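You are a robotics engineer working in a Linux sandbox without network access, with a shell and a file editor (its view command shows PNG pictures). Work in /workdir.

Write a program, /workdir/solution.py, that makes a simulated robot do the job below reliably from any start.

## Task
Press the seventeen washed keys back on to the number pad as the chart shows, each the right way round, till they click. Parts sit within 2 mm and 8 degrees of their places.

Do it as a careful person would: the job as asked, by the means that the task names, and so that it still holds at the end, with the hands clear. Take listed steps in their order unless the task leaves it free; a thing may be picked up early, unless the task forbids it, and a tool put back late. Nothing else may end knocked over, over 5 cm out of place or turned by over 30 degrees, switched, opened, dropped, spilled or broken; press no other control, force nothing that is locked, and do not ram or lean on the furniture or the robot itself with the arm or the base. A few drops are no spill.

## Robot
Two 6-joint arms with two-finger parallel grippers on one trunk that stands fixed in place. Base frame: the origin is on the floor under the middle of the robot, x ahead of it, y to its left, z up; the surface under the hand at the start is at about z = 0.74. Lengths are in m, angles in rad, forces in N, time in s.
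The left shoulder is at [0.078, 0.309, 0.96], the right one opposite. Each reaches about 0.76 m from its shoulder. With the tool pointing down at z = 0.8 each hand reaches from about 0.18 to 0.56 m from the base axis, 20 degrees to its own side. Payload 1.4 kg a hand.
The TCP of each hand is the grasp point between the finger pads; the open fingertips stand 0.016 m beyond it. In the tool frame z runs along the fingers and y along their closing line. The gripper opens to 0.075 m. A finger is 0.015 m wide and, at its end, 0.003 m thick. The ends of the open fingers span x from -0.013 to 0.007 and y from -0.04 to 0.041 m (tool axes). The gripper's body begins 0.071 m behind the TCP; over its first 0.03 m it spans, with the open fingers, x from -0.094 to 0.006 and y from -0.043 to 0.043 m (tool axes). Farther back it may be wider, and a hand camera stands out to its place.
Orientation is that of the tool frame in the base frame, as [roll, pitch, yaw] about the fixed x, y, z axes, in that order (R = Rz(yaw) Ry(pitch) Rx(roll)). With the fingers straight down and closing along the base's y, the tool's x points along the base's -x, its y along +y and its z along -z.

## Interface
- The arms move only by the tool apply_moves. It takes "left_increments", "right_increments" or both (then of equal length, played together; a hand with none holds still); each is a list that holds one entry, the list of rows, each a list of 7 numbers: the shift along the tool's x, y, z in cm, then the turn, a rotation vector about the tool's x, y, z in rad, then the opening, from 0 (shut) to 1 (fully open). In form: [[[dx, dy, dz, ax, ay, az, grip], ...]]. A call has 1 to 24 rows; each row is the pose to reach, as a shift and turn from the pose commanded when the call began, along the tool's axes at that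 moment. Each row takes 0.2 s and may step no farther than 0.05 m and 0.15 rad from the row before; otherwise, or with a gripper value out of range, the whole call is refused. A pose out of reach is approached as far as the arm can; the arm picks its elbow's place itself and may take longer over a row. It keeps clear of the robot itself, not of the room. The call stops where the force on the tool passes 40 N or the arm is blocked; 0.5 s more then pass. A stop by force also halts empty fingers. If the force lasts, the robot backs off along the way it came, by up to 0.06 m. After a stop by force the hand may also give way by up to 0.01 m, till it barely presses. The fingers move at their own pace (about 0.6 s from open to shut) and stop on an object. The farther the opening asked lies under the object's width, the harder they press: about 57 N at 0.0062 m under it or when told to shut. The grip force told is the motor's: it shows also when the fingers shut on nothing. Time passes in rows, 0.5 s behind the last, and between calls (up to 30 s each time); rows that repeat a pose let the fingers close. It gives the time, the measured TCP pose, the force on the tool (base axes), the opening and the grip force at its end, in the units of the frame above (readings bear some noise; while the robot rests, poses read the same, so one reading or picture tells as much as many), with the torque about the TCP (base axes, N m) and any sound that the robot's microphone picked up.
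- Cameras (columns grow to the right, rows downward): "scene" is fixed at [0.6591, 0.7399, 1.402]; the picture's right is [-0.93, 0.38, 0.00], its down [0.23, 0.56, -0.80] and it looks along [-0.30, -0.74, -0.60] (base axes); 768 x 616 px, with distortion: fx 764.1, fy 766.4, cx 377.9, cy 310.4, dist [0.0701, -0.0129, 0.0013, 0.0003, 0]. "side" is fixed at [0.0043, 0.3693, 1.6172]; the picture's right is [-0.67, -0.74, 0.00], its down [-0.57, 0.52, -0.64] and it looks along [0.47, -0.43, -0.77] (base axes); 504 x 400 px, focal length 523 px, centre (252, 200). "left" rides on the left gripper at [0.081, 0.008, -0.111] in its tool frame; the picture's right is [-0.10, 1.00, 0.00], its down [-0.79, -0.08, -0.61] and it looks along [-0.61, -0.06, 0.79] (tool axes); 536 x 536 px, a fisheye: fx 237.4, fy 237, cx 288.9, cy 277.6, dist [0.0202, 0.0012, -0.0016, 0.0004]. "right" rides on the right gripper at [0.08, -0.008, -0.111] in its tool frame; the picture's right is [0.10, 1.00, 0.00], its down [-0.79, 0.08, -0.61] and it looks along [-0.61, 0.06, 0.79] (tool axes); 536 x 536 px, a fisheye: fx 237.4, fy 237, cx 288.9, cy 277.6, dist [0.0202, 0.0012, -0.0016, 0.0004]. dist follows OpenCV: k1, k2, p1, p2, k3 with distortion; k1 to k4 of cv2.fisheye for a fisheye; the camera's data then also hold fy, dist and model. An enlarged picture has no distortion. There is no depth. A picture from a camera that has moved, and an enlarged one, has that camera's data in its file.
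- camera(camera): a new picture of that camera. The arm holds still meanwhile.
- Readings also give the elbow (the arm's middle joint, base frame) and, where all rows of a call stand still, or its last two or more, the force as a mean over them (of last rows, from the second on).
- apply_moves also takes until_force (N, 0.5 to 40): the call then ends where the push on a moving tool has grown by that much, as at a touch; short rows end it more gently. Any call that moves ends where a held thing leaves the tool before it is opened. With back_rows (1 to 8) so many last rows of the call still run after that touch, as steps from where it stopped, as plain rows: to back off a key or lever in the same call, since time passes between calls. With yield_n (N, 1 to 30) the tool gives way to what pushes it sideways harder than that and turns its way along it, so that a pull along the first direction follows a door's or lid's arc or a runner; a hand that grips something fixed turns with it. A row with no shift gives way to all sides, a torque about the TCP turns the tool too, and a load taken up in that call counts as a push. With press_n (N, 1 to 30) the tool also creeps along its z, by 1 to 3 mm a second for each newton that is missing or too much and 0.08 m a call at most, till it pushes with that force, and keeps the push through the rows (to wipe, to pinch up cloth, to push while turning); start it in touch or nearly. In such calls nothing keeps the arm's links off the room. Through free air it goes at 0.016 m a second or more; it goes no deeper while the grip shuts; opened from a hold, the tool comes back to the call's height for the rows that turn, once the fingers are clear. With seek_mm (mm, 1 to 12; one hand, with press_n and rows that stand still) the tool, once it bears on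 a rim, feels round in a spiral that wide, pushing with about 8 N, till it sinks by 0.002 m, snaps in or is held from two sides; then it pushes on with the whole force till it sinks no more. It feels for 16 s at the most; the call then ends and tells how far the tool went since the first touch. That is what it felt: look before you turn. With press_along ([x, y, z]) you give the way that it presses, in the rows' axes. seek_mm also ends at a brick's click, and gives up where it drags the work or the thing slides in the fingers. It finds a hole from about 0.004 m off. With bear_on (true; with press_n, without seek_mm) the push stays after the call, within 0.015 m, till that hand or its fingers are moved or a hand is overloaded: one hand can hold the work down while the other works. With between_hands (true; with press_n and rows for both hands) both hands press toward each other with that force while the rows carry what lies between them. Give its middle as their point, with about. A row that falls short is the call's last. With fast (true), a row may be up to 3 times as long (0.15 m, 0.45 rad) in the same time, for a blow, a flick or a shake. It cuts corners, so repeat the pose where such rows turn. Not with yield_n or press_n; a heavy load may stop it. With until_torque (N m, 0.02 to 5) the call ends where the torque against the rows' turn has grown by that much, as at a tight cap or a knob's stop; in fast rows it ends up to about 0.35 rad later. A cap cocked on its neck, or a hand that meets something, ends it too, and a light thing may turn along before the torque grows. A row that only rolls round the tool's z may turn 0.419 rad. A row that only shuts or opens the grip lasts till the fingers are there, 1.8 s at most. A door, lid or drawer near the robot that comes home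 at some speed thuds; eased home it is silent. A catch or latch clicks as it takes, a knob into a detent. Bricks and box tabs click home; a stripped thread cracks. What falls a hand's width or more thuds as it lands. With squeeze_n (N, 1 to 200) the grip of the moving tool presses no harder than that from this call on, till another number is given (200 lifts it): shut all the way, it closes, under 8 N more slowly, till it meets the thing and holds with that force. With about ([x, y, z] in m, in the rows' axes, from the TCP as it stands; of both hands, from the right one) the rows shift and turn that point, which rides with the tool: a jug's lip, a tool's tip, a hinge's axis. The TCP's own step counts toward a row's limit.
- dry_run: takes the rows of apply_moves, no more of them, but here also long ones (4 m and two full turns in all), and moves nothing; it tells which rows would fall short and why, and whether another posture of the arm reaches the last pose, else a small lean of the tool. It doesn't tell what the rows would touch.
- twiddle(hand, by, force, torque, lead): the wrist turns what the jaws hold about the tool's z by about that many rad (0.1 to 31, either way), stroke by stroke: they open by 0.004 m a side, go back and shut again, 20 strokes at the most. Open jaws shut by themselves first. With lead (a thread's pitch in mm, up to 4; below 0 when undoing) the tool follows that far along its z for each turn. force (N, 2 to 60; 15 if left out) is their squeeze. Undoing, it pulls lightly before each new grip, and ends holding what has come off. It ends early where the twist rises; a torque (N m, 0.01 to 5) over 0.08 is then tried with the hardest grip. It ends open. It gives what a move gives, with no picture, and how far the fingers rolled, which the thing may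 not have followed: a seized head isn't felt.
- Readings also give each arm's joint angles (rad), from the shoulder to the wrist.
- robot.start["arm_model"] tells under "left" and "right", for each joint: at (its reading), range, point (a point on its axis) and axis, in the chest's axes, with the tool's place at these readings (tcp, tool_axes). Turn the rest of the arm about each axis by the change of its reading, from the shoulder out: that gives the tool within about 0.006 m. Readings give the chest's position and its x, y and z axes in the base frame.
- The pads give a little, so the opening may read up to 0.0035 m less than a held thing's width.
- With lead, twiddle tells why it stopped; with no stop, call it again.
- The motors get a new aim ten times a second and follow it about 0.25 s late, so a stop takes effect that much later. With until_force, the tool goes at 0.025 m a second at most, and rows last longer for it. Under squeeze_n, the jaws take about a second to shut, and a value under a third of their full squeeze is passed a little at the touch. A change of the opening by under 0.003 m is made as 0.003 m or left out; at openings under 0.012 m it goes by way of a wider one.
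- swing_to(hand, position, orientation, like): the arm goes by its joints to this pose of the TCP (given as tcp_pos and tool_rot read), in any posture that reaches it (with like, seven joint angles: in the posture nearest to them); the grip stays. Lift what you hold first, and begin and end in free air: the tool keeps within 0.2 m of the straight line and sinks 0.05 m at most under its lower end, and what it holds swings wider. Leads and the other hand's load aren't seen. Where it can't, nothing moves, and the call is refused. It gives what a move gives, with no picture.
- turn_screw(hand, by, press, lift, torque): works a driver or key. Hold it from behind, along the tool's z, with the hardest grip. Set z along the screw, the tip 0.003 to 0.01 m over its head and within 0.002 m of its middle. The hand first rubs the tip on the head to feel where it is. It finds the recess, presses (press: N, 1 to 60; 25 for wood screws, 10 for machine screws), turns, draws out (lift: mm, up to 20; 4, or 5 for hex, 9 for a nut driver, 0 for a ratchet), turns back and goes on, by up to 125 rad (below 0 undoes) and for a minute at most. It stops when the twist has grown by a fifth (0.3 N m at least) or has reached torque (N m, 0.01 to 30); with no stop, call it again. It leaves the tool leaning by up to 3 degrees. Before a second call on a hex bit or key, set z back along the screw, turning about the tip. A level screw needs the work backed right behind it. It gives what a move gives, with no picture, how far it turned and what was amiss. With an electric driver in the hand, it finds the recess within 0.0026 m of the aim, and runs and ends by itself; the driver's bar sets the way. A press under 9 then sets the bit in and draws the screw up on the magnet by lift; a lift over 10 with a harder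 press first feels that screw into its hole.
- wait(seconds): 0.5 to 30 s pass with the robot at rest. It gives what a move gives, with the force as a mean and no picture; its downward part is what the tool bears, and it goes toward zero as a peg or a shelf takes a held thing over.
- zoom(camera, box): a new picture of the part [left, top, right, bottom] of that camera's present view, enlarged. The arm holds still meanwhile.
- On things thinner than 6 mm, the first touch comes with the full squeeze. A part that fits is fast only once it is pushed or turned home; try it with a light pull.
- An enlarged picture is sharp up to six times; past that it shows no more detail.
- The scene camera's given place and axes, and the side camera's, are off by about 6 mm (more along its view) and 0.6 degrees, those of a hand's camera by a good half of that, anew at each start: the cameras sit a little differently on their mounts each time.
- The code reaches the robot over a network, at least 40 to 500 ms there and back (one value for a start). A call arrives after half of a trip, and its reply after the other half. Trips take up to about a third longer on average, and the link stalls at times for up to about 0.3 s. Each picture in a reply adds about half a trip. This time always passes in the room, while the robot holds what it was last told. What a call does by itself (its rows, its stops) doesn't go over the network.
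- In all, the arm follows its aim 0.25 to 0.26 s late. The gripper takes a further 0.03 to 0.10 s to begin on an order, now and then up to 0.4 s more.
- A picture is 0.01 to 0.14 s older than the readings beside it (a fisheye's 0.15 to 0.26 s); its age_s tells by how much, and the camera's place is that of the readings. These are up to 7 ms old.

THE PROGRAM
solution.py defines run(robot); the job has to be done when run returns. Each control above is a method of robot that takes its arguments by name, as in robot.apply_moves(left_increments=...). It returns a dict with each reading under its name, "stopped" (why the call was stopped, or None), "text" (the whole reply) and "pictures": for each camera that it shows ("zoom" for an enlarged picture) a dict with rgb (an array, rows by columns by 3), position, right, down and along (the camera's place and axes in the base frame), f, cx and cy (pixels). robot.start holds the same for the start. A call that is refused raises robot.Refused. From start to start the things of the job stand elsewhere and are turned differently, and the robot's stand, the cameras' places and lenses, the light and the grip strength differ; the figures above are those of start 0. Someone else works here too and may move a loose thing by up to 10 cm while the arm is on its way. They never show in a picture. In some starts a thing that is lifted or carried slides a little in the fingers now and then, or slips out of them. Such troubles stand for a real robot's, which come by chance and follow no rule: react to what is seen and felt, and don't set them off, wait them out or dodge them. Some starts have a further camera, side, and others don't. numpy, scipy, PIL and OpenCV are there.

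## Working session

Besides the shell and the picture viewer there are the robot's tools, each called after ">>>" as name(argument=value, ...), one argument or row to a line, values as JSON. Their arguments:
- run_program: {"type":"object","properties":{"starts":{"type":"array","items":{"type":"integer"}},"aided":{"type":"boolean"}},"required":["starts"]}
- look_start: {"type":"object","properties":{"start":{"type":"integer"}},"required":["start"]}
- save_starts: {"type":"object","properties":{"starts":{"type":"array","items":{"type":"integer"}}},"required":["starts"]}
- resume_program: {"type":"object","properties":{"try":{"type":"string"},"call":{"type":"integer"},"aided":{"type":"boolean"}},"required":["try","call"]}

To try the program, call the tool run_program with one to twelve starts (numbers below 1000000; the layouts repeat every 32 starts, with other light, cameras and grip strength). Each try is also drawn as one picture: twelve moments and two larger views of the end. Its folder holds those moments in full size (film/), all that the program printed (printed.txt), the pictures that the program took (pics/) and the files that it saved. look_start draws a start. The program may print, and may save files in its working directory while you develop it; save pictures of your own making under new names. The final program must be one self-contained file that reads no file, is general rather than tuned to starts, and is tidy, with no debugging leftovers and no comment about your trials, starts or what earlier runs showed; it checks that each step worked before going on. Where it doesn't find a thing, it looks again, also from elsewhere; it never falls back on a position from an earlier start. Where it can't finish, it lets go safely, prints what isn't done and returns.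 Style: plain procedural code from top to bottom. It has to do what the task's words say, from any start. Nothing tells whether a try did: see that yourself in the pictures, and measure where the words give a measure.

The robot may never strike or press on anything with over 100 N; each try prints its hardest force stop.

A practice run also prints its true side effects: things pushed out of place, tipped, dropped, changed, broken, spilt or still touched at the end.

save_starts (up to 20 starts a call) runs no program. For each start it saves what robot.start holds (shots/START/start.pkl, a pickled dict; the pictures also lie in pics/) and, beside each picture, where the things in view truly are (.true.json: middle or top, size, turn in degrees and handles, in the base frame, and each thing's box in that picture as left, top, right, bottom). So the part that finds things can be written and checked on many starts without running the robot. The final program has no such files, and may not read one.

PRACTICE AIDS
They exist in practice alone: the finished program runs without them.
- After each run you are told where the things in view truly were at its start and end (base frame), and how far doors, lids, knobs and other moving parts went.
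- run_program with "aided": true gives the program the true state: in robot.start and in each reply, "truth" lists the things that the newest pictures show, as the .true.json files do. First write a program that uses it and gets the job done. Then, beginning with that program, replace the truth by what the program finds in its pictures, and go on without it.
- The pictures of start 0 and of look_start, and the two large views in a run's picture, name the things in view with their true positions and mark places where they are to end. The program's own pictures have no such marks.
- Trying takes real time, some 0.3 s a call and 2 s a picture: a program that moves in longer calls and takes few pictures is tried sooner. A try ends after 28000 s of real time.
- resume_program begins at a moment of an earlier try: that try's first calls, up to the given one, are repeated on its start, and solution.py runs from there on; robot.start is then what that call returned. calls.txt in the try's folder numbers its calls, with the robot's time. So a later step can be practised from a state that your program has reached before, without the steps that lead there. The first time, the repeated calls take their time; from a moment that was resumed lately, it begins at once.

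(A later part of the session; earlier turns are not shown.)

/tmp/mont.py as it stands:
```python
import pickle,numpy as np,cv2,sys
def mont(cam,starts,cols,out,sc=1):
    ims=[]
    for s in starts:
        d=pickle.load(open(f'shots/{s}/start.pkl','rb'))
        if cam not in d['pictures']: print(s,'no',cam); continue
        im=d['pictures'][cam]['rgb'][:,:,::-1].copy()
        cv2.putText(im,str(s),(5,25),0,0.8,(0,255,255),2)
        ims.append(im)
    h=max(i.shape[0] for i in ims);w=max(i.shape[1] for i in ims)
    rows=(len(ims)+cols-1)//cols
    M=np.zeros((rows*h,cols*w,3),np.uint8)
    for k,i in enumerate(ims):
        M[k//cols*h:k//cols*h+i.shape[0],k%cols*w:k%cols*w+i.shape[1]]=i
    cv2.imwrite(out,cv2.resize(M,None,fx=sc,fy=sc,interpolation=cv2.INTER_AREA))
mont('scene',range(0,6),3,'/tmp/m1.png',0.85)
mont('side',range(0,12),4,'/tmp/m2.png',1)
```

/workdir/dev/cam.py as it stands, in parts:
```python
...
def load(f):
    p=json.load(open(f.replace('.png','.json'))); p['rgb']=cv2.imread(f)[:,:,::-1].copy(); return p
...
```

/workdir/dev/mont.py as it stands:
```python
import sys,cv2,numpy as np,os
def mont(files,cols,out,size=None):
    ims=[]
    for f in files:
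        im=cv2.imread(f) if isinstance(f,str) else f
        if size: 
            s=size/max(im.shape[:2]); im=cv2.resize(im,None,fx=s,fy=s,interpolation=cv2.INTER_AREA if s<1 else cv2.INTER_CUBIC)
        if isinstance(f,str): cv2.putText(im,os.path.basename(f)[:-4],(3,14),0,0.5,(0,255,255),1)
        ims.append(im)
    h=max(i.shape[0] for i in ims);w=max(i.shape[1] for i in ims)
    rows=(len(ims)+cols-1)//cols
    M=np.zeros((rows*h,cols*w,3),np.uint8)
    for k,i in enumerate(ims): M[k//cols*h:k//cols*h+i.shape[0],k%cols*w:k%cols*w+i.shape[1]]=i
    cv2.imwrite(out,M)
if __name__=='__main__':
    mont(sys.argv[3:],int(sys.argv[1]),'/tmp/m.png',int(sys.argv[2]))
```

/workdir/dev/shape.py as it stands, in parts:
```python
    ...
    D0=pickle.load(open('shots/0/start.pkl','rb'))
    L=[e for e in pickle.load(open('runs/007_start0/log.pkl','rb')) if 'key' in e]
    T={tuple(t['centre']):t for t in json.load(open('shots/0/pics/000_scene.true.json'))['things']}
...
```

```bash
mkdir -p /workdir/src; cd /workdir; cat > dev/glyph2.py <<'E'
import pickle,numpy as np,cv2,textwrap
G=pickle.load(open('dev/glyphs.pkl','rb')); out={}
def poly(p): 
    a=cv2.approxPolyDP((p*100).astype(np.float32),9,True)[:,0]/10
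    return ' '.join('%d,%d'%tuple(np.round(q)) for q in a)
for n,P in G.items():
    if n.isdigit():
        k=min(range(len(P)),key=lambda i:P[i][:,1].mean()); c=(P[k].min(0)+P[k].max(0))/2-[0,-4.75]; P=[p-c for i,p in enumerate(P) if i!=k]
    elif n in '/x-+':
        c=(P[0].min(0)+P[0].max(0))/2; P=[P[0]-c]
    out[n]=' | '.join(poly(p) for p in sorted(P,key=lambda p:p[:,0].min()))
s='# Outlines of the printed legends in tenths of a mm from the middle of the key\'s top; "|" begins a new loop.\nFIGURE_BAR = "-30,-53 30,-53 30,-42 -30,-42"\nLEGENDS = {\n'
for n in [*'0123456789/x-+','Num','Del','Enter']:
    ind=' '*(8+len(n)); L=textwrap.wrap(out[n],104-len(n))
    s+=f'    "{n}": '+('\n'+ind).join('"'+l+(' "' if i<len(L)-1 else '",') for i,l in enumerate(L))+'\n'
open('src/15_legends.py','w').write(s+'}\n\n\n')
E
python3 dev/glyph2.py; wc src/15_legends.py; grep -A1 '"[-+x/]":' src/15_legends.py
cat > src/10_head.py <<'E'
"""Put the seventeen keys back on the number pad.

The arms' readings are only roughly right, so each arm is calibrated against the pad with its own hand camera,
and every key is taken and set on its stem by sight. Poses are 4 x 4 matrices in a world frame that is fixed by
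the first sight of the pad. The frames of the pad and of a key have x to the right and y up, as they are read.
A twist is a shift and a rotation vector, both along the world's axes.
"""
import functools
import itertools

import cv2
import numpy as np

MM = 0.001
DEG = np.pi / 180
UP = np.array([0.0, 0.0, 1.0])
BENCH_Z = 0.74

# The chart: row and column of each key's middle, its width and height in key places, and its colour.
CHART = {
    "Num": (0, 0, 1, 1, "blue"), "/": (0, 1, 1, 1, "grey"), "x": (0, 2, 1, 1, "grey"), "-": (0, 3, 1, 1, "grey"),
    "7": (1, 0, 1, 1, "white"), "8": (1, 1, 1, 1, "white"), "9": (1, 2, 1, 1, "white"),
    "4": (2, 0, 1, 1, "white"), "5": (2, 1, 1, 1, "white"), "6": (2, 2, 1, 1, "white"), "+": (1.5, 3, 1, 2, "grey"),
    "1": (3, 0, 1, 1, "white"), "2": (3, 1, 1, 1, "white"), "3": (3, 2, 1, 1, "white"),
    "0": (4, 0.5, 2, 1, "white"), "Del": (4, 2, 1, 1, "white"), "Enter": (3.5, 3, 1, 2, "orange"),
}
# Quarter turns after which a key looks the same.
SAME_AFTER = {"/": 2, "-": 2, "+": 2, "x": 1}
PITCH = 19.05 * MM
STEM_Z = 30.0 * MM
SEAT_Z = 26.0 * MM
# Sections of a square key: half width, height and corner radius, in mm.
KEY_SECTIONS = [(9.05, 0.0, 0.85), (8.9, 5.5, 0.85), (6.88, 13.0, 0.65), (6.25, 13.6, 0.65)]
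KEY_HEIGHT = 13.6 * MM
# Sections of a finger in the tool frame: z, least and greatest x, thickness, in mm.
FINGER_SECTIONS = [(16, -4, 6, 2), (-9, -25, 6.5, 6), (-60, -70, 7, 29)]
FULL_GAP = 0.075

E
cat > src/20_geometry.py <<'E'
# ---------------------------------------------------------------- geometry

def rotation(vector):
    return cv2.Rodrigues(np.asarray(vector, float))[0]


def frame(axes=None, origin=(0, 0, 0)):
    pose = np.eye(4)
    pose[:3, :3] = np.eye(3) if axes is None else axes
    pose[:3, 3] = origin
    return pose


def inverse(pose):
    return frame(pose[:3, :3].T, -pose[:3, :3].T @ pose[:3, 3])


def placed(pose, points):
    return np.asarray(points, float) @ pose[:3, :3].T + pose[:3, 3]


def nudged(pose, twist):
    return frame(rotation(twist[3:]) @ pose[:3, :3], pose[:3, 3] + twist[:3])


def shifted(pose, shift):
    return frame(pose[:3, :3], pose[:3, 3] + shift)


def twist_between(start, end):
    turn = cv2.Rodrigues(end[:3, :3] @ start[:3, :3].T)[0].ravel()
    return np.concatenate([end[:3, 3] - start[:3, 3], turn])


def twist_carrier(lever):
    """Matrix that turns a twist about one point into the twist about a point `lever` away from it."""
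    carrier = np.eye(6)
    carrier[:3, 3:] = np.cross(lever, np.eye(3))
    return carrier


def orthonormal(columns):
    left, _, right = np.linalg.svd(np.array(columns, float).T)
    return left @ right


def yaw_of(pose):
    return np.arctan2(pose[1, 0], pose[0, 0])


def tilt_of(pose):
    return np.arccos(np.clip(pose[2, 2], -1, 1))


def tool_axes(heading, lean):
    """Fingers that close level and point down, leaning toward `heading`; the camera looks that way too."""
    return rotation(UP * heading) @ rotation([0, -lean, 0]) @ np.diag([-1.0, 1.0, -1.0])


@functools.cache
def key_corners(size):
    """Points whose convex hull is a key of this width and height (in key places)."""
    extra = (np.array(size) - 1) * PITCH / 2
    points = []
    for half, height, radius in np.array(KEY_SECTIONS) * MM:
        for quarter, signs in enumerate([(1, 1), (-1, 1), (-1, -1), (1, -1)]):
            for angle in (quarter + np.linspace(0, 1, 4)) * np.pi / 2:
                x, y = (half + extra - radius) * signs + radius * np.array([np.cos(angle), np.sin(angle)])
                points.append([x, y, height])
    return np.array(points)


def size_of(name):
    return CHART[name][2:4]


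def seat_of(job, name, height=SEAT_Z):
    row, column = CHART[name][:2]
    return job["pad"] @ frame(origin=[(column - 1.5) * PITCH, (2 - row) * PITCH, height])


def finger_pieces(gap):
    """Convex pieces of the two fingers in the tool frame."""
    pieces = []
    for side in (-1, 1):
        rings = [[(x * MM, side * (gap / 2 + y * MM), z * MM) for x in (low, high) for y in (0, thickness)]
                 for z, low, high, thickness in FINGER_SECTIONS]
        pieces += [np.array(first + second) for first, second in zip(rings, rings[1:])]
    return pieces


E
cat > src/30_arm.py <<'E'
# ---------------------------------------------------------------- the arms and their errors

JOINTS = [0, 1, 3, 4, 5, 6]
# Parts of an arm's error vector: place of its base, joint offsets, play, sag under its own weight, place of its
# camera, and a drift of the joints that holds only near the present posture.
BASE, OFFSET, PLAY, SAG, MOUNT, DRIFT = (slice(6 * part, 6 * part + 6) for part in range(6))
USUAL_ERROR = np.concatenate([np.zeros(12), [3, 1, 1, 1.5, 2, 1], [0, -35, 60, -100, 0, 0], np.zeros(12)]) * MM
ERROR_SPREAD = np.array([15, 15, 8, 12, 20, 40, 0, 20, 20, 50, 50, 60, 1, 0.7, 0.7, 1, 1, 1,
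                         0, 20, 30, 50, 30, 0, 3, 3, 3, 6, 6, 6, 1.2, 1.2, 2, 3, 2.5, 2]) * MM
# How far the command has to lead each joint to move it down (first row) and up, as first guessed.
USUAL_LEAD = np.array([[-12, -29, -22, -25, -21, -15], [11, 27, 15, 23, 21, 15]]) * MM
STIFFNESS = np.array([80.0, 80.0, 80.0, 10.0, 10.0, 10.0])
LEAST_ELBOW = 0.42


def read_tool(reading, hand):
    roll, pitch, yaw = reading[hand + "_tool_rot"]
    return frame(rotation([0, 0, yaw]) @ rotation([0, pitch, 0]) @ rotation([roll, 0, 0]), reading[hand + "_tcp_pos"])


def chain(arm, angles):
    """Tool pose as the robot reckons it at these joint angles, and its Jacobian."""
    link = arm["chest"]
    points, axes = [], []
    for point, axis, angle in zip(arm["points"], arm["axes"], angles - arm["at"]):
        points.append(link[:3, :3] @ point + link[:3, 3])
        axes.append(link[:3, :3] @ axis)
        turn = rotation(axis * angle)
        link = link @ frame(turn, point - turn @ point)
    tool = link @ arm["tool"]
    return tool, np.hstack([np.cross(axes, tool[:3, 3] - points), axes]).T


def take_reading(arm, reading):
    hand = arm["hand"]
    angles = np.array(reading[hand + "_joint angles"])[JOINTS]
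    tool, jacobian = chain(arm, angles)
    weights = np.array([4, 4, 4, 1, 1, 1])
    miss = twist_between(tool, read_tool(reading, hand)) * weights
    system = np.vstack([jacobian * weights[:, None], np.eye(6)])
    arm["motors"] = angles + np.linalg.lstsq(system, np.concatenate([miss, np.zeros(6)]), rcond=None)[0]
    arm["gap"] = reading[hand + "_finger_gap"]


def new_arm(robot, hand):
    start = robot.start
    model, picture = start["arm_model"][hand], start["pictures"][hand]
    axes = np.array(model["axis"])[JOINTS]
    limits = np.array(model["range"])[JOINTS].T
    limits[0, 2] = LEAST_ELBOW
    camera = frame(orthonormal([picture["right"], picture["down"], picture["along"]]), picture["position"])
    arm = {
        "robot": robot, "hand": hand, "lens": picture, "mount": inverse(read_tool(start, hand)) @ camera,
        "chest": frame(orthonormal(start["chest axes"]), start["chest position"]),
        "tool": frame(orthonormal(model["tool_axes"]), model["tcp"]),
        "points": np.array(model["point"])[JOINTS], "axes": axes / np.linalg.norm(axes, axis=1)[:, None],
        "at": np.array(model["at"])[JOINTS], "limits": limits,
        "error": USUAL_ERROR.copy(), "doubt": np.diag(ERROR_SPREAD ** 2), "lead": USUAL_LEAD.copy(),
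    }
    take_reading(arm, start)
    arm.update(aim=arm["motors"], grip=arm["gap"])
    return arm


def play_taken(arm):
    return np.tanh((arm["aim"] - arm["motors"]) / 0.005)


def joints_now(arm):
    return arm["motors"] - arm["error"][PLAY] * play_taken(arm)


def true_tool(arm, angles=None):
    """Best estimate of where the tool is, or would be at these joint angles, and its Jacobian."""
    angles = joints_now(arm) if angles is None else angles
    error = arm["error"]
    sag = error[SAG] * chain(arm, angles)[1][2]
    tool, jacobian = chain(arm, angles + error[OFFSET] + error[DRIFT] + sag)
    foot = frame(origin=placed(arm["chest"], arm["points"][0]))
    return nudged(foot, error[BASE]) @ inverse(foot) @ tool, jacobian


def tool_now(arm):
    return true_tool(arm)[0]


def mount_of(arm):
    return nudged(arm["mount"], arm["error"][MOUNT])


def camera_now(arm):
    """Pose of the hand's camera, and how its twist depends on the arm's error vector."""
    tool, jacobian = true_tool(arm)
    camera = tool @ mount_of(arm)
    by_joints = twist_carrier(camera[:3, 3] - tool[:3, 3]) @ jacobian
    by_base = twist_carrier(camera[:3, 3] - placed(arm["chest"], arm["points"][0]))
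    by_mount = np.kron(np.eye(2), tool[:3, :3])
    return camera, np.hstack([by_base, by_joints, -by_joints * play_taken(arm), by_joints * jacobian[2],
                              by_mount, by_joints])


def learn_error(arm, measure):
    """Iterated Kalman update. `measure()` gives the misses, in standard deviations, and their slopes."""
    before, doubt = arm["error"], arm["doubt"]
    for step in range(5):
        miss, slope = measure()
        noise = np.diag(1 + miss ** 2 / 2 * (step > 1))
        gain = np.linalg.solve(slope @ doubt @ slope.T + noise, slope @ doubt).T
        arm["error"] = before + gain @ (miss + slope @ (arm["error"] - before))
    doubt = doubt - gain @ slope @ doubt
    arm["doubt"] = (doubt + doubt.T) / 2


def joints_for(arm, goal, guess=None, margin=0.06):
    """Joint angles that truly bring the tool to `goal`, or None if it is out of reach."""
    if guess is None:
        x, y = (goal[:3, 3] - placed(arm["chest"], arm["points"][0]))[:2]
        guess = np.array([np.arctan2(y, x) * arm["axes"][0][2], 0.8, 1.5, 0.4, np.pi / 2, 0.0])
    angles = guess
    for _ in range(25):
        tool, jacobian = true_tool(arm, angles)
        miss = twist_between(tool, goal)
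        if np.abs(miss).max() < 2e-5:
            return angles
        step = np.linalg.solve(jacobian.T @ jacobian + 1e-5 * np.eye(6), jacobian.T @ miss)
        step *= min(1, 0.6 / np.abs(step).max())
        moved = np.clip(angles + step, arm["limits"][0] + margin, arm["limits"][1] - margin)
        if np.abs(moved - angles).max() < 0.02 * np.abs(step).max():
            break
        angles = moved
    return None


# ---------------------------------------------------------------- moving

def send(arm, aims, gap=None, **options):
    """Command these joint aims, one a row, with the fingers at `gap`. Returns the last reply."""
    arm["grip"] = arm["grip"] if gap is None else gap
    path, last = [], arm["aim"]
    for aim in aims:
        step = twist_between(chain(arm, last)[0], chain(arm, aim)[0])
        parts = int(max(np.linalg.norm(step[:3]) / 0.045, np.linalg.norm(step[3:]) / 0.14)) + 1
        path += list(np.linspace(last, aim, parts + 1)[1:])
        last = aim
    before = arm["motors"]
    for first in range(0, len(path), 24):
        part = path[first:first + 24]
        origin = inverse(chain(arm, arm["aim"])[0])
        steps = [twist_between(np.eye(4), origin @ chain(arm, aim)[0]) for aim in part]
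        opening = float(np.clip(arm["grip"] / FULL_GAP, 0, 1))
        rows = [(step * [100, 100, 100, 1, 1, 1]).tolist() + [opening] for step in steps]
        reply = arm["robot"].apply_moves(**{arm["hand"] + "_increments": [rows]}, **options)
        take_reading(arm, reply)
        arm["aim"] = arm["motors"] if reply["stopped"] else part[-1]
        if reply["stopped"]:
            break
    kept = np.ones(len(USUAL_ERROR))
    kept[DRIFT] = 0.9 * np.exp(-np.abs(arm["motors"] - before).max() / 0.3)
    arm["error"] = arm["error"] * kept
    arm["doubt"] = arm["doubt"] * np.outer(kept, kept) + np.diag((1 - kept ** 2) * ERROR_SPREAD ** 2)
    return reply


def follow(arm, path, gap=None, **options):
    """Move the joints along `path`, with each command leading its joint by what friction takes, then relax."""
    start = joints_now(arm)
    turned_at, way, aims = start, np.zeros(6), []
    for angles in path:
        moving = (np.abs(angles - turned_at) > 0.002) | ((angles - turned_at) * way > 0)
        way = np.where(moving, np.sign(angles - turned_at), way)
        turned_at = np.where(moving, angles, turned_at)
        aims.append(angles + lead_for(arm, way))
    reply = send(arm, aims + [aims[-1]] * 2 + [path[-1] + lead_for(arm, 0)], gap, **options)
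    if not reply["stopped"]:
        short = np.clip(path[-1] - joints_now(arm), -0.008, 0.008) * (np.abs(path[-1] - start) > 0.008)
        arm["lead"] += 0.3 * short * np.array([way < 0, way > 0])
        arm["lead"] = np.clip(arm["lead"], USUAL_LEAD - 0.025, USUAL_LEAD + 0.025)
    return reply


def lead_for(arm, way):
    low, high = arm["lead"]
    return (high + low) / 2 + way * (high - low) / 2


def straight_path(arm, start, goal, stride):
    """Joint path on a straight line from the joint angles `start` to the tool pose `goal`, slowing at its end."""
    tool = true_tool(arm, start)[0]
    twist = twist_between(tool, goal)
    rows = int(1.5 * max(np.linalg.norm(twist[:3]) / stride, np.linalg.norm(twist[3:]) / 0.12)) + 2
    path = [start]
    for share in np.sin(np.linspace(0, np.pi / 2, rows + 1)[1:]):
        angles = joints_for(arm, nudged(tool, twist * share), path[-1], margin=0.04)
        if angles is not None:
            path.append(angles)
    return None if angles is None else path[1:]


def go(arm, *goals, stride=0.035, gap=None, **options):
    """Move the tool through these poses. Tells whether it could."""
    path = [joints_now(arm)]
    for goal in goals:
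        leg = straight_path(arm, path[-1], goal, stride)
        if leg is None:
            return False
        path += leg
    return not follow(arm, path[1:], gap, **options)["stopped"]


def set_gap(arm, gap, **options):
    return send(arm, [arm["aim"]] * 2, gap, **options)


E
cat > src/40_vision.py <<'E'
# ---------------------------------------------------------------- pictures

def look(arm, centre, radius):
    """An enlarged picture of the ball of this radius round `centre`, or None if the camera does not face it."""
    camera, lens = camera_now(arm)[0], arm["lens"]
    local = placed(inverse(camera), centre)
    distance = np.linalg.norm(local)
    angle = np.arccos(local[2] / distance)
    if angle > 56 * DEG:
        return None
    middle = local[:2] / np.linalg.norm(local[:2]) * angle * lens["f"] + [lens["cx"], lens["cy"]]
    width = lens["rgb"].shape[1]
    half = int(np.clip(np.arctan(radius / distance) * lens["f"], width / 12, width / 2))
    u, v = np.clip(middle, half, width - half).astype(int).tolist()
    picture = arm["robot"].zoom(camera=arm["hand"], box=[u - half, v - half, u + half, v + half])["pictures"]["zoom"]
    return hand_view(arm, picture)


def hand_view(arm, picture):
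    rgb = cv2.GaussianBlur(np.asarray(picture["rgb"], np.float32), (0, 0), 0.7)
    view = {"rgb": rgb, "f": picture["f"], "middle": np.array([picture["cx"], picture["cy"]]), "camera": mount_of(arm)}
    view["fingers"] = outline_mask(view, finger_pieces(arm["gap"]))
    view["camera"] = camera_now(arm)[0]
    return view


def pixels_of(view, points):
    local = placed(inverse(view["camera"]), points)
    return local[..., :2] / np.maximum(local[..., 2:], 0.01) * view["f"] + view["middle"]


def pixel_slopes(view, points, pivot):
    """How the pixels of these points move with a twist of theirs about `pivot`: an array of n x 2 x 6."""
    axes = view["camera"][:3, :3].T
    local = placed(inverse(view["camera"]), points)
    depth = local[:, 2, None, None]
    by_shift = (axes[:2] - local[:, :2, None] / depth * axes[2]) * view["f"] / depth
    return np.concatenate([by_shift, np.cross((points - pivot)[:, None], by_shift)], axis=2)


def pixels_per_metre(view, point):
    return view["f"] / max(placed(inverse(view["camera"]), point)[2], 0.01)


def point_under(view, pixels, height):
    """Where the rays through these pixels meet the level plane at `height`."""
    flat = (np.asarray(pixels, float) - view["middle"]) / view["f"]
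    rays = flat @ view["camera"][:3, :2].T + view["camera"][:3, 2]
    origin = view["camera"][:3, 3]
    return origin + rays * (height - origin[2]) / np.minimum(rays[..., 2:], -1e-3)


def sample(image, pixels):
    pixels = np.asarray(pixels, np.float32)
    grid = pixels.reshape(len(pixels), -1, 2)
    values = cv2.remap(image, grid, None, cv2.INTER_LINEAR, borderMode=cv2.BORDER_REPLICATE)
    return values.reshape(pixels.shape[:-1] + image.shape[2:])


def outline_mask(view, bodies):
    mask = np.zeros(view["rgb"].shape[:2], np.uint8)
    for points in bodies:
        pixels = np.clip(pixels_of(view, points), -20000, 20000)
        cv2.fillConvexPoly(mask, cv2.convexHull(np.round(pixels).astype(np.int32)), 1)
    return mask


def clear_space(hidden):
    """For each pixel, how far it is from the hidden ones and from the picture's border."""
    free = 1 - hidden
    free[[0, -1]] = free[:, [0, -1]] = 0
    return cv2.distanceTransform(free, cv2.DIST_L2, 3)


def not_bench(view):
    """Mask of the pixels whose hue is not the green of the bench."""
    red, green, blue = np.log(cv2.GaussianBlur(view["rgb"], (0, 0), 0.7) + 8).transpose(2, 0, 1)
    greenness, blueness = green - 0.65 * red - 0.35 * blue, blue - red
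    bench = greenness > 0.7 * np.percentile(greenness, 90)
    if not bench.any():
        return np.ones(bench.shape, np.uint8)
    other = (greenness < 0.6 * np.median(greenness[bench])) | (np.abs(blueness - np.median(blueness[bench])) > 0.45)
    return cv2.morphologyEx(other.astype(np.uint8), cv2.MORPH_OPEN, np.ones((2, 2)))


# ---------------------------------------------------------------- seeing keys

LEGEND_STEP = 0.25 * MM


@functools.cache
def top_grid(count):
    """A square grid of points on the top of a key, in the order of a picture of its legend."""
    steps = (np.arange(count) - (count - 1) / 2) * LEGEND_STEP
    x, y = np.meshgrid(steps, -steps)
    return np.stack([x, y, np.full_like(x, KEY_HEIGHT)], axis=-1)


@functools.cache
def legend_picture(name):
    """The legend on `top_grid(48)`: positive where it is lighter than its key, negative where darker."""
    loops = LEGENDS[name].split("|") + [FIGURE_BAR] * name.isdigit()
    loops = [np.array([pair.split(",") for pair in loop.split()], int) * [4, -4] + 240 for loop in loops]
    ink = cv2.fillPoly(np.zeros((481, 481), np.float32), [loop.astype(np.int32) for loop in loops], 1)
    ink = cv2.GaussianBlur(cv2.resize(ink, (48, 48), interpolation=cv2.INTER_AREA), (0, 0), 0.8)
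    return ink if CHART[name][4] in ("blue", "grey") else -ink


def match_legend(view, name, pose, reach=1.5 * MM):
    """How well the key at `pose` shows this legend (1 at best), and the pose shifted to where it does."""
    margin = round(reach / LEGEND_STEP)
    top = sample(view["rgb"], pixels_of(view, placed(pose, top_grid(48 + 2 * margin))))[..., 0]
    scores = cv2.matchTemplate(np.ascontiguousarray(top), legend_picture(name), cv2.TM_CCOEFF_NORMED)
    row, column = np.array(np.unravel_index(scores[1:-1, 1:-1].argmax(), (2 * margin - 1,) * 2)) + 1
    x = column - margin + peak_offset(*scores[row, column - 1:column + 2])
    y = margin - row - peak_offset(*scores[row - 1:row + 2, column])
    return scores[row, column], pose @ frame(origin=[x * LEGEND_STEP, y * LEGEND_STEP, 0])


def peak_offset(before, peak, after):
    return np.clip((after - before) / np.maximum(2 * (2 * peak - before - after), 1e-9), -1, 1)


def legend_misses(view, name, pose, space):
    """Differences in brightness between the legend and the picture, and their slopes with the key's twist."""
    grid = top_grid(48).reshape(-1, 3)
    points = placed(pose, grid)
    pixels = pixels_of(view, points)
    seen = sample(space, pixels) > 4
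    if seen.sum() < 500:
        return np.zeros(0), np.zeros((0, 6))
    around = sample(view["rgb"], pixels[seen, None] + [[0, 0], [1, 0], [0, 1], [-1, 0], [0, -1]])[..., 0]
    gradient = (around[:, 1:3] - around[:, 3:]) / 2
    terms = np.column_stack([legend_picture(name).ravel()[seen], grid[seen] / KEY_HEIGHT])
    weights = np.linalg.lstsq(terms, around[:, 0], rcond=None)[0]
    slopes = np.einsum("ni,nij->nj", gradient, pixel_slopes(view, points[seen], pose[:3, 3]))
    noise = 0.4 * abs(weights[0]) + 5
    return (terms @ weights - around[:, 0]) / noise, slopes / noise


def outline_misses(view, size, pose, space, reach):
    """Distances in pixels from the key's outline to the nearest clear edges, and their slopes with its twist."""
    corners = placed(pose, key_corners(size))
    pixels = pixels_of(view, corners)
    ring = cv2.convexHull(pixels.astype(np.float32), returnPoints=False).ravel()
    sides = pixels[np.roll(ring, -1)] - pixels[ring]
    lengths = np.linalg.norm(sides, axis=1)
    along = (np.arange(120) + 0.5) / 120 * lengths.sum()
    side = np.searchsorted(np.cumsum(lengths), along)
    rest = ((np.cumsum(lengths)[side] - along) / lengths[side])[:, None]
    points = corners[ring][side] * rest + corners[np.roll(ring, -1)][side] * (1 - rest)
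    tangents = sides[side] / lengths[side, None]
    normals = tangents[:, ::-1] * [1, -1]
    pixels = pixels_of(view, points)
    steps = np.arange(-round(2 * reach) - 2, round(2 * reach) + 3) / 2
    lines = pixels[:, None] + steps[:, None] * normals[:, None]
    colours = sum(sample(view["rgb"], lines + aside * tangents[:, None]) for aside in (-1.5, 0, 1.5)) / 3
    strength = np.linalg.norm(colours[:, 2:] - colours[:, :-2], axis=2)
    best = (strength[:, 1:-1] * np.exp(-0.5 * (steps[2:-2] / reach) ** 2)).argmax(axis=1) + 1
    before, peak, after = (strength[np.arange(len(best)), best + step] for step in (-1, 0, 1))
    misses = steps[best + 1] + peak_offset(before, peak, after) / 2
    clear = (peak > 2.5) & (peak >= before) & (peak >= after) & (sample(space, pixels) > reach + 2)
    slopes = np.einsum("ni,nij->nj", normals, pixel_slopes(view, points, pose[:3, 3]))
    return misses[clear], slopes[clear]


def fit_key(view, size, pose, spread, name=None, reach=1.0 * MM):
    """Fit a key's pose to its outline and, if named, its legend. `spread` is how far its twist may be off.

    Returns the pose and the share of the outline that lies on edges.
    """
    space = clear_space(view["fingers"])
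    guess, stiffness = pose, np.diag(1 / np.square(spread))
    for wide in np.geomspace(max(reach * pixels_per_metre(view, pose[:3, 3]), 2), 1.0, 8).clip(1.5):
        misses, slopes = outline_misses(view, size, pose, space, wide)
        weights = 1 / (1 + (3 * misses / wide) ** 2) / 0.8 ** 2
        normal = stiffness + slopes.T * weights @ slopes
        pull = stiffness @ twist_between(pose, guess) + slopes.T @ (weights * misses)
        if name:
            shades, shade_slopes = legend_misses(view, name, pose, space)
            normal, pull = normal + shade_slopes.T @ shade_slopes, pull + shade_slopes.T @ shades
        pose = nudged(pose, np.linalg.solve(normal, pull))
    return pose, np.sum(np.abs(misses) < 0.8) / 120


STANDING = np.array([10 * MM, 10 * MM, 3 * MM, 0.7 * DEG, 0.7 * DEG, 15 * DEG])
HELD = np.array([3 * MM, 3 * MM, 3 * MM, 8 * DEG, 8 * DEG, 8 * DEG])


def track_key(view, name, pose, spread, reach=4 * MM):
    """The pose of this key if it is seen near `pose`, else None."""
    pose = match_legend(view, name, pose, reach)[1]
    pose, share = fit_key(view, size_of(name), pose, spread, name)
    score = match_legend(view, name, pose)[0]
    view["quality"] = round(float(score), 2), round(float(share), 2)
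    return pose if score > 0.7 and share > 0.25 else None


# ---------------------------------------------------------------- seeing the pad and the fingers

def red_spots(view):
    """Middles and areas of the spots that have the colour of the stems."""
    red, green, blue = view["rgb"].transpose(2, 0, 1)
    mask = (red - np.maximum(green, blue) > 0.27 * (red + 15)) & (green - blue < 0.17 * red + 3)
    _, _, stats, middles = cv2.connectedComponentsWithStats(mask.astype(np.uint8))
    return middles[1:], stats[1:, cv2.CC_STAT_AREA]


def find_stems(view, stems, reach):
    """Pair the expected stems with red spots up to `reach` away. Returns the paired stems and their pixels."""
    nothing = np.zeros((0, 3)), np.zeros((0, 2))
    if not len(stems):
        return nothing
    spots, areas = red_spots(view)
    feet = point_under(view, spots, stems[0, 2])
    depth = placed(inverse(view["camera"]), feet)[:, 2]
    areas = areas * depth ** 3 / view["f"] ** 2 / np.linalg.norm(feet - view["camera"][:3, 3], axis=1) / MM ** 2
    sized = (areas > 5) & (areas < 32)
    spots, feet, areas = spots[sized], feet[sized], areas[sized]
    offsets = (feet[None] - stems[:, None])[..., :2]
    shifts = offsets[np.linalg.norm(offsets, axis=2) < reach]
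    if not len(shifts):
        return nothing
    apart = np.linalg.norm(offsets[None] - shifts[:, None, None], axis=3)
    apart = apart[np.minimum(apart.min(axis=2), 7 * MM).sum(axis=1).argmin()]
    nearest, paired = apart.argmin(axis=1), apart.min(axis=1) < 7 * MM
    paired &= areas[nearest] > 0.75 * np.median(areas[nearest[paired]])
    return stems[paired], spots[nearest[paired]]


def sight_pad(job, arm, view, reach=6 * MM, hidden=()):
    """Correct the arm's errors by the bare stems and the seated keys in `view`. Returns how many were seen."""
    space = clear_space(view["fingers"] | outline_mask(view, hidden))
    scale = pixels_per_metre(view, job["pad"][:3, 3])
    stems = np.array([seat_of(job, name, STEM_Z)[:3, 3] for name in CHART])
    bare = np.array([name not in job["seated"] for name in CHART])
    points, pixels = find_stems(view, stems[bare], reach)
    if len(points):
        whole = sample(space, pixels) > 4.5 * MM * scale
        points, pixels = points[whole], pixels[whole]
    if len(points) < 3:
        return 0

    def measure():
        view["camera"], by_error = camera_now(arm)
        slopes = -pixel_slopes(view, points, view["camera"][:3, 3]).reshape(-1, 6) @ by_error
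        return (pixels - pixels_of(view, points)).ravel() / 0.4, slopes / 0.4

    learn_error(arm, measure)
    view["quality"] = round(float(np.median(np.abs(measure()[0]))), 2)
    return int(np.sum(np.abs(measure()[0]).reshape(-1, 2).max(axis=1) < 3))


FINGERTIP = np.array([5.6, 0.9, 15.6]) * MM


def look_at_fingers(arm):
    lens = arm["lens"]
    u, v = round(lens["cx"]), round(lens["cy"] - 0.12 * lens["f"])
    half = round(0.33 * lens["f"])
    picture = arm["robot"].zoom(camera=arm["hand"], box=[u - half, v - half, u + half, v + half])["pictures"]["zoom"]
    return hand_view(arm, picture)


def sight_fingertips(arm, views):
    """Correct the camera's place on the hand by the tips of the open fingers, which are dark in all `views`."""
    view = dict(views[0], camera=mount_of(arm))
    green = np.max([each["rgb"][..., 1] for each in views], axis=0)
    tips = np.array([(FINGERTIP + [0, arm["gap"] / 2, 0]) * [1, side, 1] for side in (-1, 1)])
    steps = np.arange(-90, 91) * 0.1 * MM * pixels_per_metre(view, tips[0])
    expected = pixels_of(view, tips)
    across = (expected[1] - expected[0]) / np.linalg.norm(expected[1] - expected[0])
    back = across[::-1] * [-1, 1]
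    pixels = []
    for middle in expected:
        patch = sample(green, middle + steps[:, None, None] * back + steps[:, None] * across)
        dark = patch < (np.percentile(patch[-20:], 10) + np.median(patch[:100])) / 2
        labels = cv2.connectedComponents(dark.astype(np.uint8))[1]
        rows, columns = np.nonzero(labels == 1 + np.bincount(labels[-1], minlength=2)[1:].argmax())
        if not len(rows) or rows.min() == 0:
            return False
        pixels.append(middle + steps[rows.min()] * back + steps[columns[rows < rows.min() + 8]].mean() * across)
    pixels = np.array(pixels)
    if np.linalg.norm(np.diff(pixels - expected, axis=0)) > 0.08 * np.linalg.norm(np.diff(expected, axis=0)):
        return False

    def measure():
        view["camera"] = mount_of(arm)
        slopes = np.zeros((4, len(USUAL_ERROR)))
        slopes[:, MOUNT] = -pixel_slopes(view, tips, view["camera"][:3, 3]).reshape(4, 6)
        return (pixels - pixels_of(view, tips)).ravel() / 0.7, slopes / 0.7

    learn_error(arm, measure)
    return True


E
cat > dev/rec.py <<'E'


import pickle as _pickle
np.set_printoptions(precision=1, suppress=True, linewidth=200)
DUMP = []
def dbg(*a): print(*a)
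def tw(t): return np.r_[t[:3] / MM, t[3:] / DEG]
def keep(tag, view=None, **k):
    if view is not None:
        view = dict(view, rgb=None, fingers=None, n=NPIC[0])
    DUMP.append(dict(tag=tag, view=view, **k))
NPIC = [0]
class Rec:
    def __init__(s, r): s.r = r; s.start = r.start; s.Refused = r.Refused
    def __getattr__(s, n):
        def f(**k):
            out = getattr(s.r, n)(**k)
            if n in ('zoom', 'camera'): NPIC[0] += 1; s.truth = out.get('truth')
            else:
                s.last = out
                for key, v in out.items():
                    if key not in s.start and 'mean force' not in key and 'allow a turn' not in key and key != 'truth': print('   >>', key, v)
                if out['stopped']: print('   >> STOP', out['stopped'])
            return out
        return f
_run = run
def run(robot):
    try: _run(Rec(robot))
    finally: _pickle.dump(DUMP, open('log.pkl', 'wb'))
E
cat > dev/e6.py <<'E'
def setup(robot,hand='right',pad=(0.497,-0.029)):
    job=dict(pad=frame(rotation(UP*-np.pi/2),[*pad,BENCH_Z]),seated=[])
    arm=new_arm(robot,hand); fv=[]; c=job['pad'][:3,3]+UP*STEM_Z
    for p,hd,ln in [((0.42,-0.12,0.88),30,15),((0.45,-0.20,0.86),80,20),((0.46,-0.06,0.84),-80,-20),((0.40,-0.10,0.82),-10,35),((0.50,-0.04,0.82),0,25)]:
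        ok=go(arm,frame(tool_axes(hd*DEG,ln*DEG),p)); v=look(arm,c,0.075); n=sight_pad(job,arm,v,0.05); keep('cal',v); fv.append(look_at_fingers(arm))
        dbg(ok,n,v.get('quality'),arm['error'][OFFSET]/MM,arm['error'][MOUNT]/MM)
    dbg(sight_fingertips(arm,fv),arm['error'][OFFSET]/MM,arm['error'][MOUNT]/MM,arm['error'][BASE]/MM)
    return job,arm
def grip_pose(lean,depth,quarter=0,back=0.0):
    axes=tool_axes((1+quarter)*np.pi/2,lean); corner=np.array([6,0,16])*MM
    return frame(axes,rotation(UP*quarter*np.pi/2)@[0,-back,KEY_HEIGHT-depth]-axes@corner)
def side_shot(robot,P,cam='scene',half=32):
    p=robot.start['pictures'][cam]; Q=(P-p['position'])@np.array([p['right'],p['down'],p['along']]).T; u,v=Q[:2]/Q[2]*p['f']+[p['cx'],p['cy']]
    robot.zoom(camera=cam,box=[int(u-2*half),int(v-1.6*half),int(u+2*half),int(v+1.6*half)]); return NPIC[0]
def approach(arm,name,pose,grip):
    go(arm,shifted(tool_now(arm),UP*max(0.001,0.82-tool_now(arm)[2,3])),shifted(pose@grip,UP*0.05),gap=0.03)
    for h in (0.025,0.012,0.004,0,0):
        go(arm,shifted(pose@grip,UP*h),stride=0.004 if h<0.02 else 0.01)
        v=look(arm,pose[:3,3]+UP*.007,0.025); new=track_key(v,name,pose,STANDING,8*MM); keep('key',v,pose=new,name=name,gap=arm['gap'])
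        dbg(name,NPIC[0],v['quality'],'moved',tw(twist_between(pose,new)),'z %.1f'%(new[2,3]/MM),'miss',tw(twist_between(shifted(new@grip,UP*h),tool_now(arm))))
        pose=frame(rotation(UP*yaw_of(new)),new[:3,3])
    return pose
def run(robot):
    job,arm=setup(robot); T=dict(zip('Num / x - 7 8 9 + 4 5 6 1 2 3 Enter 0'.split(),robot.start['truth']))
    for name,depth,sq in (('2',4,15),('1',7,15),('Num',11,15),('3',4,40)):
        t=T[name]; pose=frame(rotation(UP*t['yaw']*DEG),[*t['centre'][:2],BENCH_Z]); grip=grip_pose(25*DEG,depth*MM,back=2*MM)
        pose=approach(arm,name,pose,grip); held=inverse(tool_now(arm))@pose
        set_gap(arm,0,squeeze_n=sq); dbg('gap',arm['gap'],robot.last['right_gripper_force'])
        for h in (0,0.02):
            if h: go(arm,shifted(tool_now(arm),UP*h),stride=0.01)
            g=tool_now(arm)@held; v=look(arm,g[:3,3]+UP*.007,0.025); new=track_key(v,name,g,HELD); keep('held',v,pose=new,name=name,gap=arm['gap'])
            if new is not None: dbg(' held',NPIC[0],v['quality'],tw(twist_between(np.eye(4),inverse(g)@new)),'corner in key',placed(inverse(new)@tool_now(arm),[.006,0,.016])/MM,arm['gap'])
            else: dbg(' lost',v['quality'],arm['gap'])
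        side_shot(robot,g[:3,3])
        go(arm,shifted(tool_now(arm),UP*-0.02),stride=0.005); set_gap(arm,0.03)
    dbg(arm['lead']/MM)
E
cat > dev/show.py <<'E'
import sys,glob,pickle,json; sys.path.insert(0,'/workdir/dev')
from mont import mont
exec(''.join(open(f).read() for f in sorted(glob.glob('/workdir/src/*.py'))))
np.set_printoptions(precision=1, suppress=True, linewidth=200)
def dbg(*a): print(*a)
def keep(*a,**k): pass
def tw(t): return np.r_[t[:3] / MM, t[3:] / DEG]
def rundir(r): return glob.glob('/workdir/runs/%03d_*'%int(r))[0]
def picfile(r,n): return sorted((f for f in glob.glob(rundir(r)+'/pics/*.png') if '/000_' not in f[-16:]),key=lambda f:int(f.split('/')[-1].split('_')[0]))[n-1]
def log(r): return pickle.load(open(rundir(r)+'/log.pkl','rb'))
def getview(r,e):
    v=dict(e['view']); v['rgb']=cv2.GaussianBlur(cv2.imread(picfile(r,v['n']))[:,:,::-1].astype(np.float32),(0,0),0.7)
    v['fingers']=outline_mask(dict(v,camera=v['mount']),finger_pieces(v['gap'])) if 'mount' in v else np.zeros(v['rgb'].shape[:2],np.uint8); return v
def draw(r,n,L):
    im=cv2.imread(picfile(r,n)); im=(255*(im/max(im.max(),1))**0.75).astype(np.uint8)
    for e in L:
        if e['view'] is not None and e['view']['n']==n and e.get('pose') is not None:
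            h=cv2.convexHull((pixels_of(e['view'],placed(e['pose'],key_corners(e.get('size') or size_of(e['name']))))*16).astype(np.int32)); cv2.polylines(im,[h],True,(255,0,255),1,cv2.LINE_AA,4)
    cv2.putText(im,str(n),(5,28),0,1,(0,255,255),2); return im
if __name__=='__main__':
    r=sys.argv[1]
    try: L=log(r)
    except Exception: L=[]
    mont([draw(r,int(n),L) for n in sys.argv[4:]],int(sys.argv[2]),'/tmp/m.png',int(sys.argv[3]))
E
cat src/*.py dev/e6.py dev/rec.py > solution.py; python3 -c "import solution"
```

```text
  48  660 4270 src/15_legends.py
    "/": "12,42 10,39 -25,-35 -24,-37 -13,-42 -8,-36 25,35 24,37",
    "x": "-26,36 -35,25 -12,2 -12,0 -35,-24 -36,-26 -25,-36 0,-11 24,-35 26,-35 36,-25 12,1 35,24 35,27 25,36 "
         "0,11 -24,35",
    "-": "-44,6 -44,-5 -42,-8 42,-8 44,-6 44,6 42,8 -42,8",
    "+": "6,44 -6,44 -8,43 -8,8 -42,7 -44,6 -44,-6 -43,-8 -8,-9 -8,-40 -6,-44 6,-44 8,-43 8,-10 8,-8 42,-8 44,-6 "
         "44,6 42,7 8,8 8,42",
```

>>> run_program(
  starts=[0],
  aided=true,
)

```text
start 0: the program crashed; ended at 36 s after 21 calls; force stops 0; side effects: none; picture: runs/011_start0/film.png
truly, at the start (base frame, m): blue key middle [0.481, -0.258, 0.747], turned -112.0 degrees; grey key middle [0.385, 0.198, 0.747], turned -81.0 degrees; grey key middle [0.489, 0.206, 0.747], turned -91.0 degrees; grey key middle [0.545, 0.21, 0.747], turned -62.0 degrees; white key middle [0.314, -0.128, 0.747], turned -107.0 degrees; white key middle [0.602, 0.057, 0.747], turned -128.0 degrees; white key middle [0.609, -0.242, 0.747], turned -104.0 degrees; grey key middle [0.382, 0.242, 0.747], turned -94.0 degrees; white key middle [0.662, -0.21, 0.747], turned -150.0 degrees; white key middle [0.549, 0.263, 0.747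], turned -65.0 degrees; white key middle [0.46, 0.084, 0.747], turned -74.0 degrees; white key middle [0.479, -0.393, 0.747], turned -82.0 degrees; white key middle [0.456, -0.176, 0.747], turned -98.0 degrees; white key middle [0.386, -0.05, 0.747], turned -38.0 degrees; orange key middle [0.386, -0.236, 0.747], turned -95.0 degrees; white key middle [0.377, -0.285, 0.747], turned -14.0 degrees
truly, at the end (base frame, m): blue key middle [0.481, -0.258, 0.747], turned -112.0 degrees; grey key middle [0.385, 0.198, 0.747], turned -81.0 degrees; grey key middle [0.489, 0.206, 0.747], turned -91.0 degrees; grey key middle [0.545, 0.21, 0.747], turned -62.0 degrees; white key middle [0.314, -0.128, 0.747], turned -107.0 degrees; white key middle [0.602, 0.057, 0.747], turned -128.0 degrees; white key middle [0.609, -0.242, 0.747], turned -104.0 degrees; grey key middle [0.382, 0.242, 0.747], turned -94.0 degrees; white key middle [0.662, -0.21, 0.747], turned -150.0 degrees; white key middle [0.549, 0.263, 0.747], turned -65.0 degrees; white key middle [0.46, 0.084, 0.747], turned -74.0 degrees; white key middle [0.479, -0.393, 0.747], turned -82.0 degrees; white key middle [0.425, -0.12, 0.747], turned -86.0 degrees; white key middle [0.386, -0.05, 0.747], turned -38.0 degrees; orange key middle [0.386, -0.236, 0.747], turned -95.0 degrees; white key middle [0.377, -0.285, 0.747], turned -14.0 degrees
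True 17 0.11 [  0.   -5.9  -3.  -37.7 -36.5  36.5] [ 0.4  0.1  0.1 -0.5 -0.8  0.3]
True 17 0.18 [  0.   -9.5  -1.  -41.9 -44.4  20.7] [-1.5 -0.4  0.7  1.8  3.4  0.5]
True 17 0.12 [  0.   -8.2  -0.5 -42.2 -45.7  19.1] [-2.2 -0.8 -0.1 -0.3  2.7  0.6]
True 13 0.2 [  0.   -6.9  12.7 -57.1 -45.9  38.5] [-2.7 -0.1  3.   0.6  5.3  0.4]
True 17 0.2 [  0.   -9.3  12.2 -57.  -46.5  37.6] [-2.8 -0.2  2.9  0.5  5.8  0.4]
True [  0.   -9.1   4.2 -54.4 -44.   40.2] [-3.3  0.   5.3  0.6  3.7 -0.1] [-12.7  -6.1   3.5  -1.1  -5.1  -7.3]
2 11 (0.98, 0.62) moved [4.5 1.7 2.4 0.1 0.3 0.4] z 742.4 miss [-5.3 -1.3 -3.4 -0.2 -0.  -0.3]
Traceback (most recent call last):
  File "solution.py", line 750, in run
    try: _run(Rec(robot))
         ~~~~^^^^^^^^^^^^
  File "solution.py", line 713, in run
    pose=approach(arm,name,pose,grip); held=inverse(tool_now(arm))@pose
  File "solution.py", line 706, in approach
    dbg(name,NPIC[0],v['quality'],'moved',tw(twist_between(pose,new)),'z %.1f'%(new[2,3]/MM),'miss',tw(twist_between(shifted(new@grip,UP*h),tool_now(arm))))
                                             ~~~~~~~~~~~~~^^^^^^^^^^
  File "solution.py", line 117, in twist_between
    turn = cv2.Rodrigues(end[:3, :3] @ start[:3, :3].T)[0].ravel()
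                         ~~~^^^^^^^^
TypeError: 'NoneType' object is not subscriptable
```

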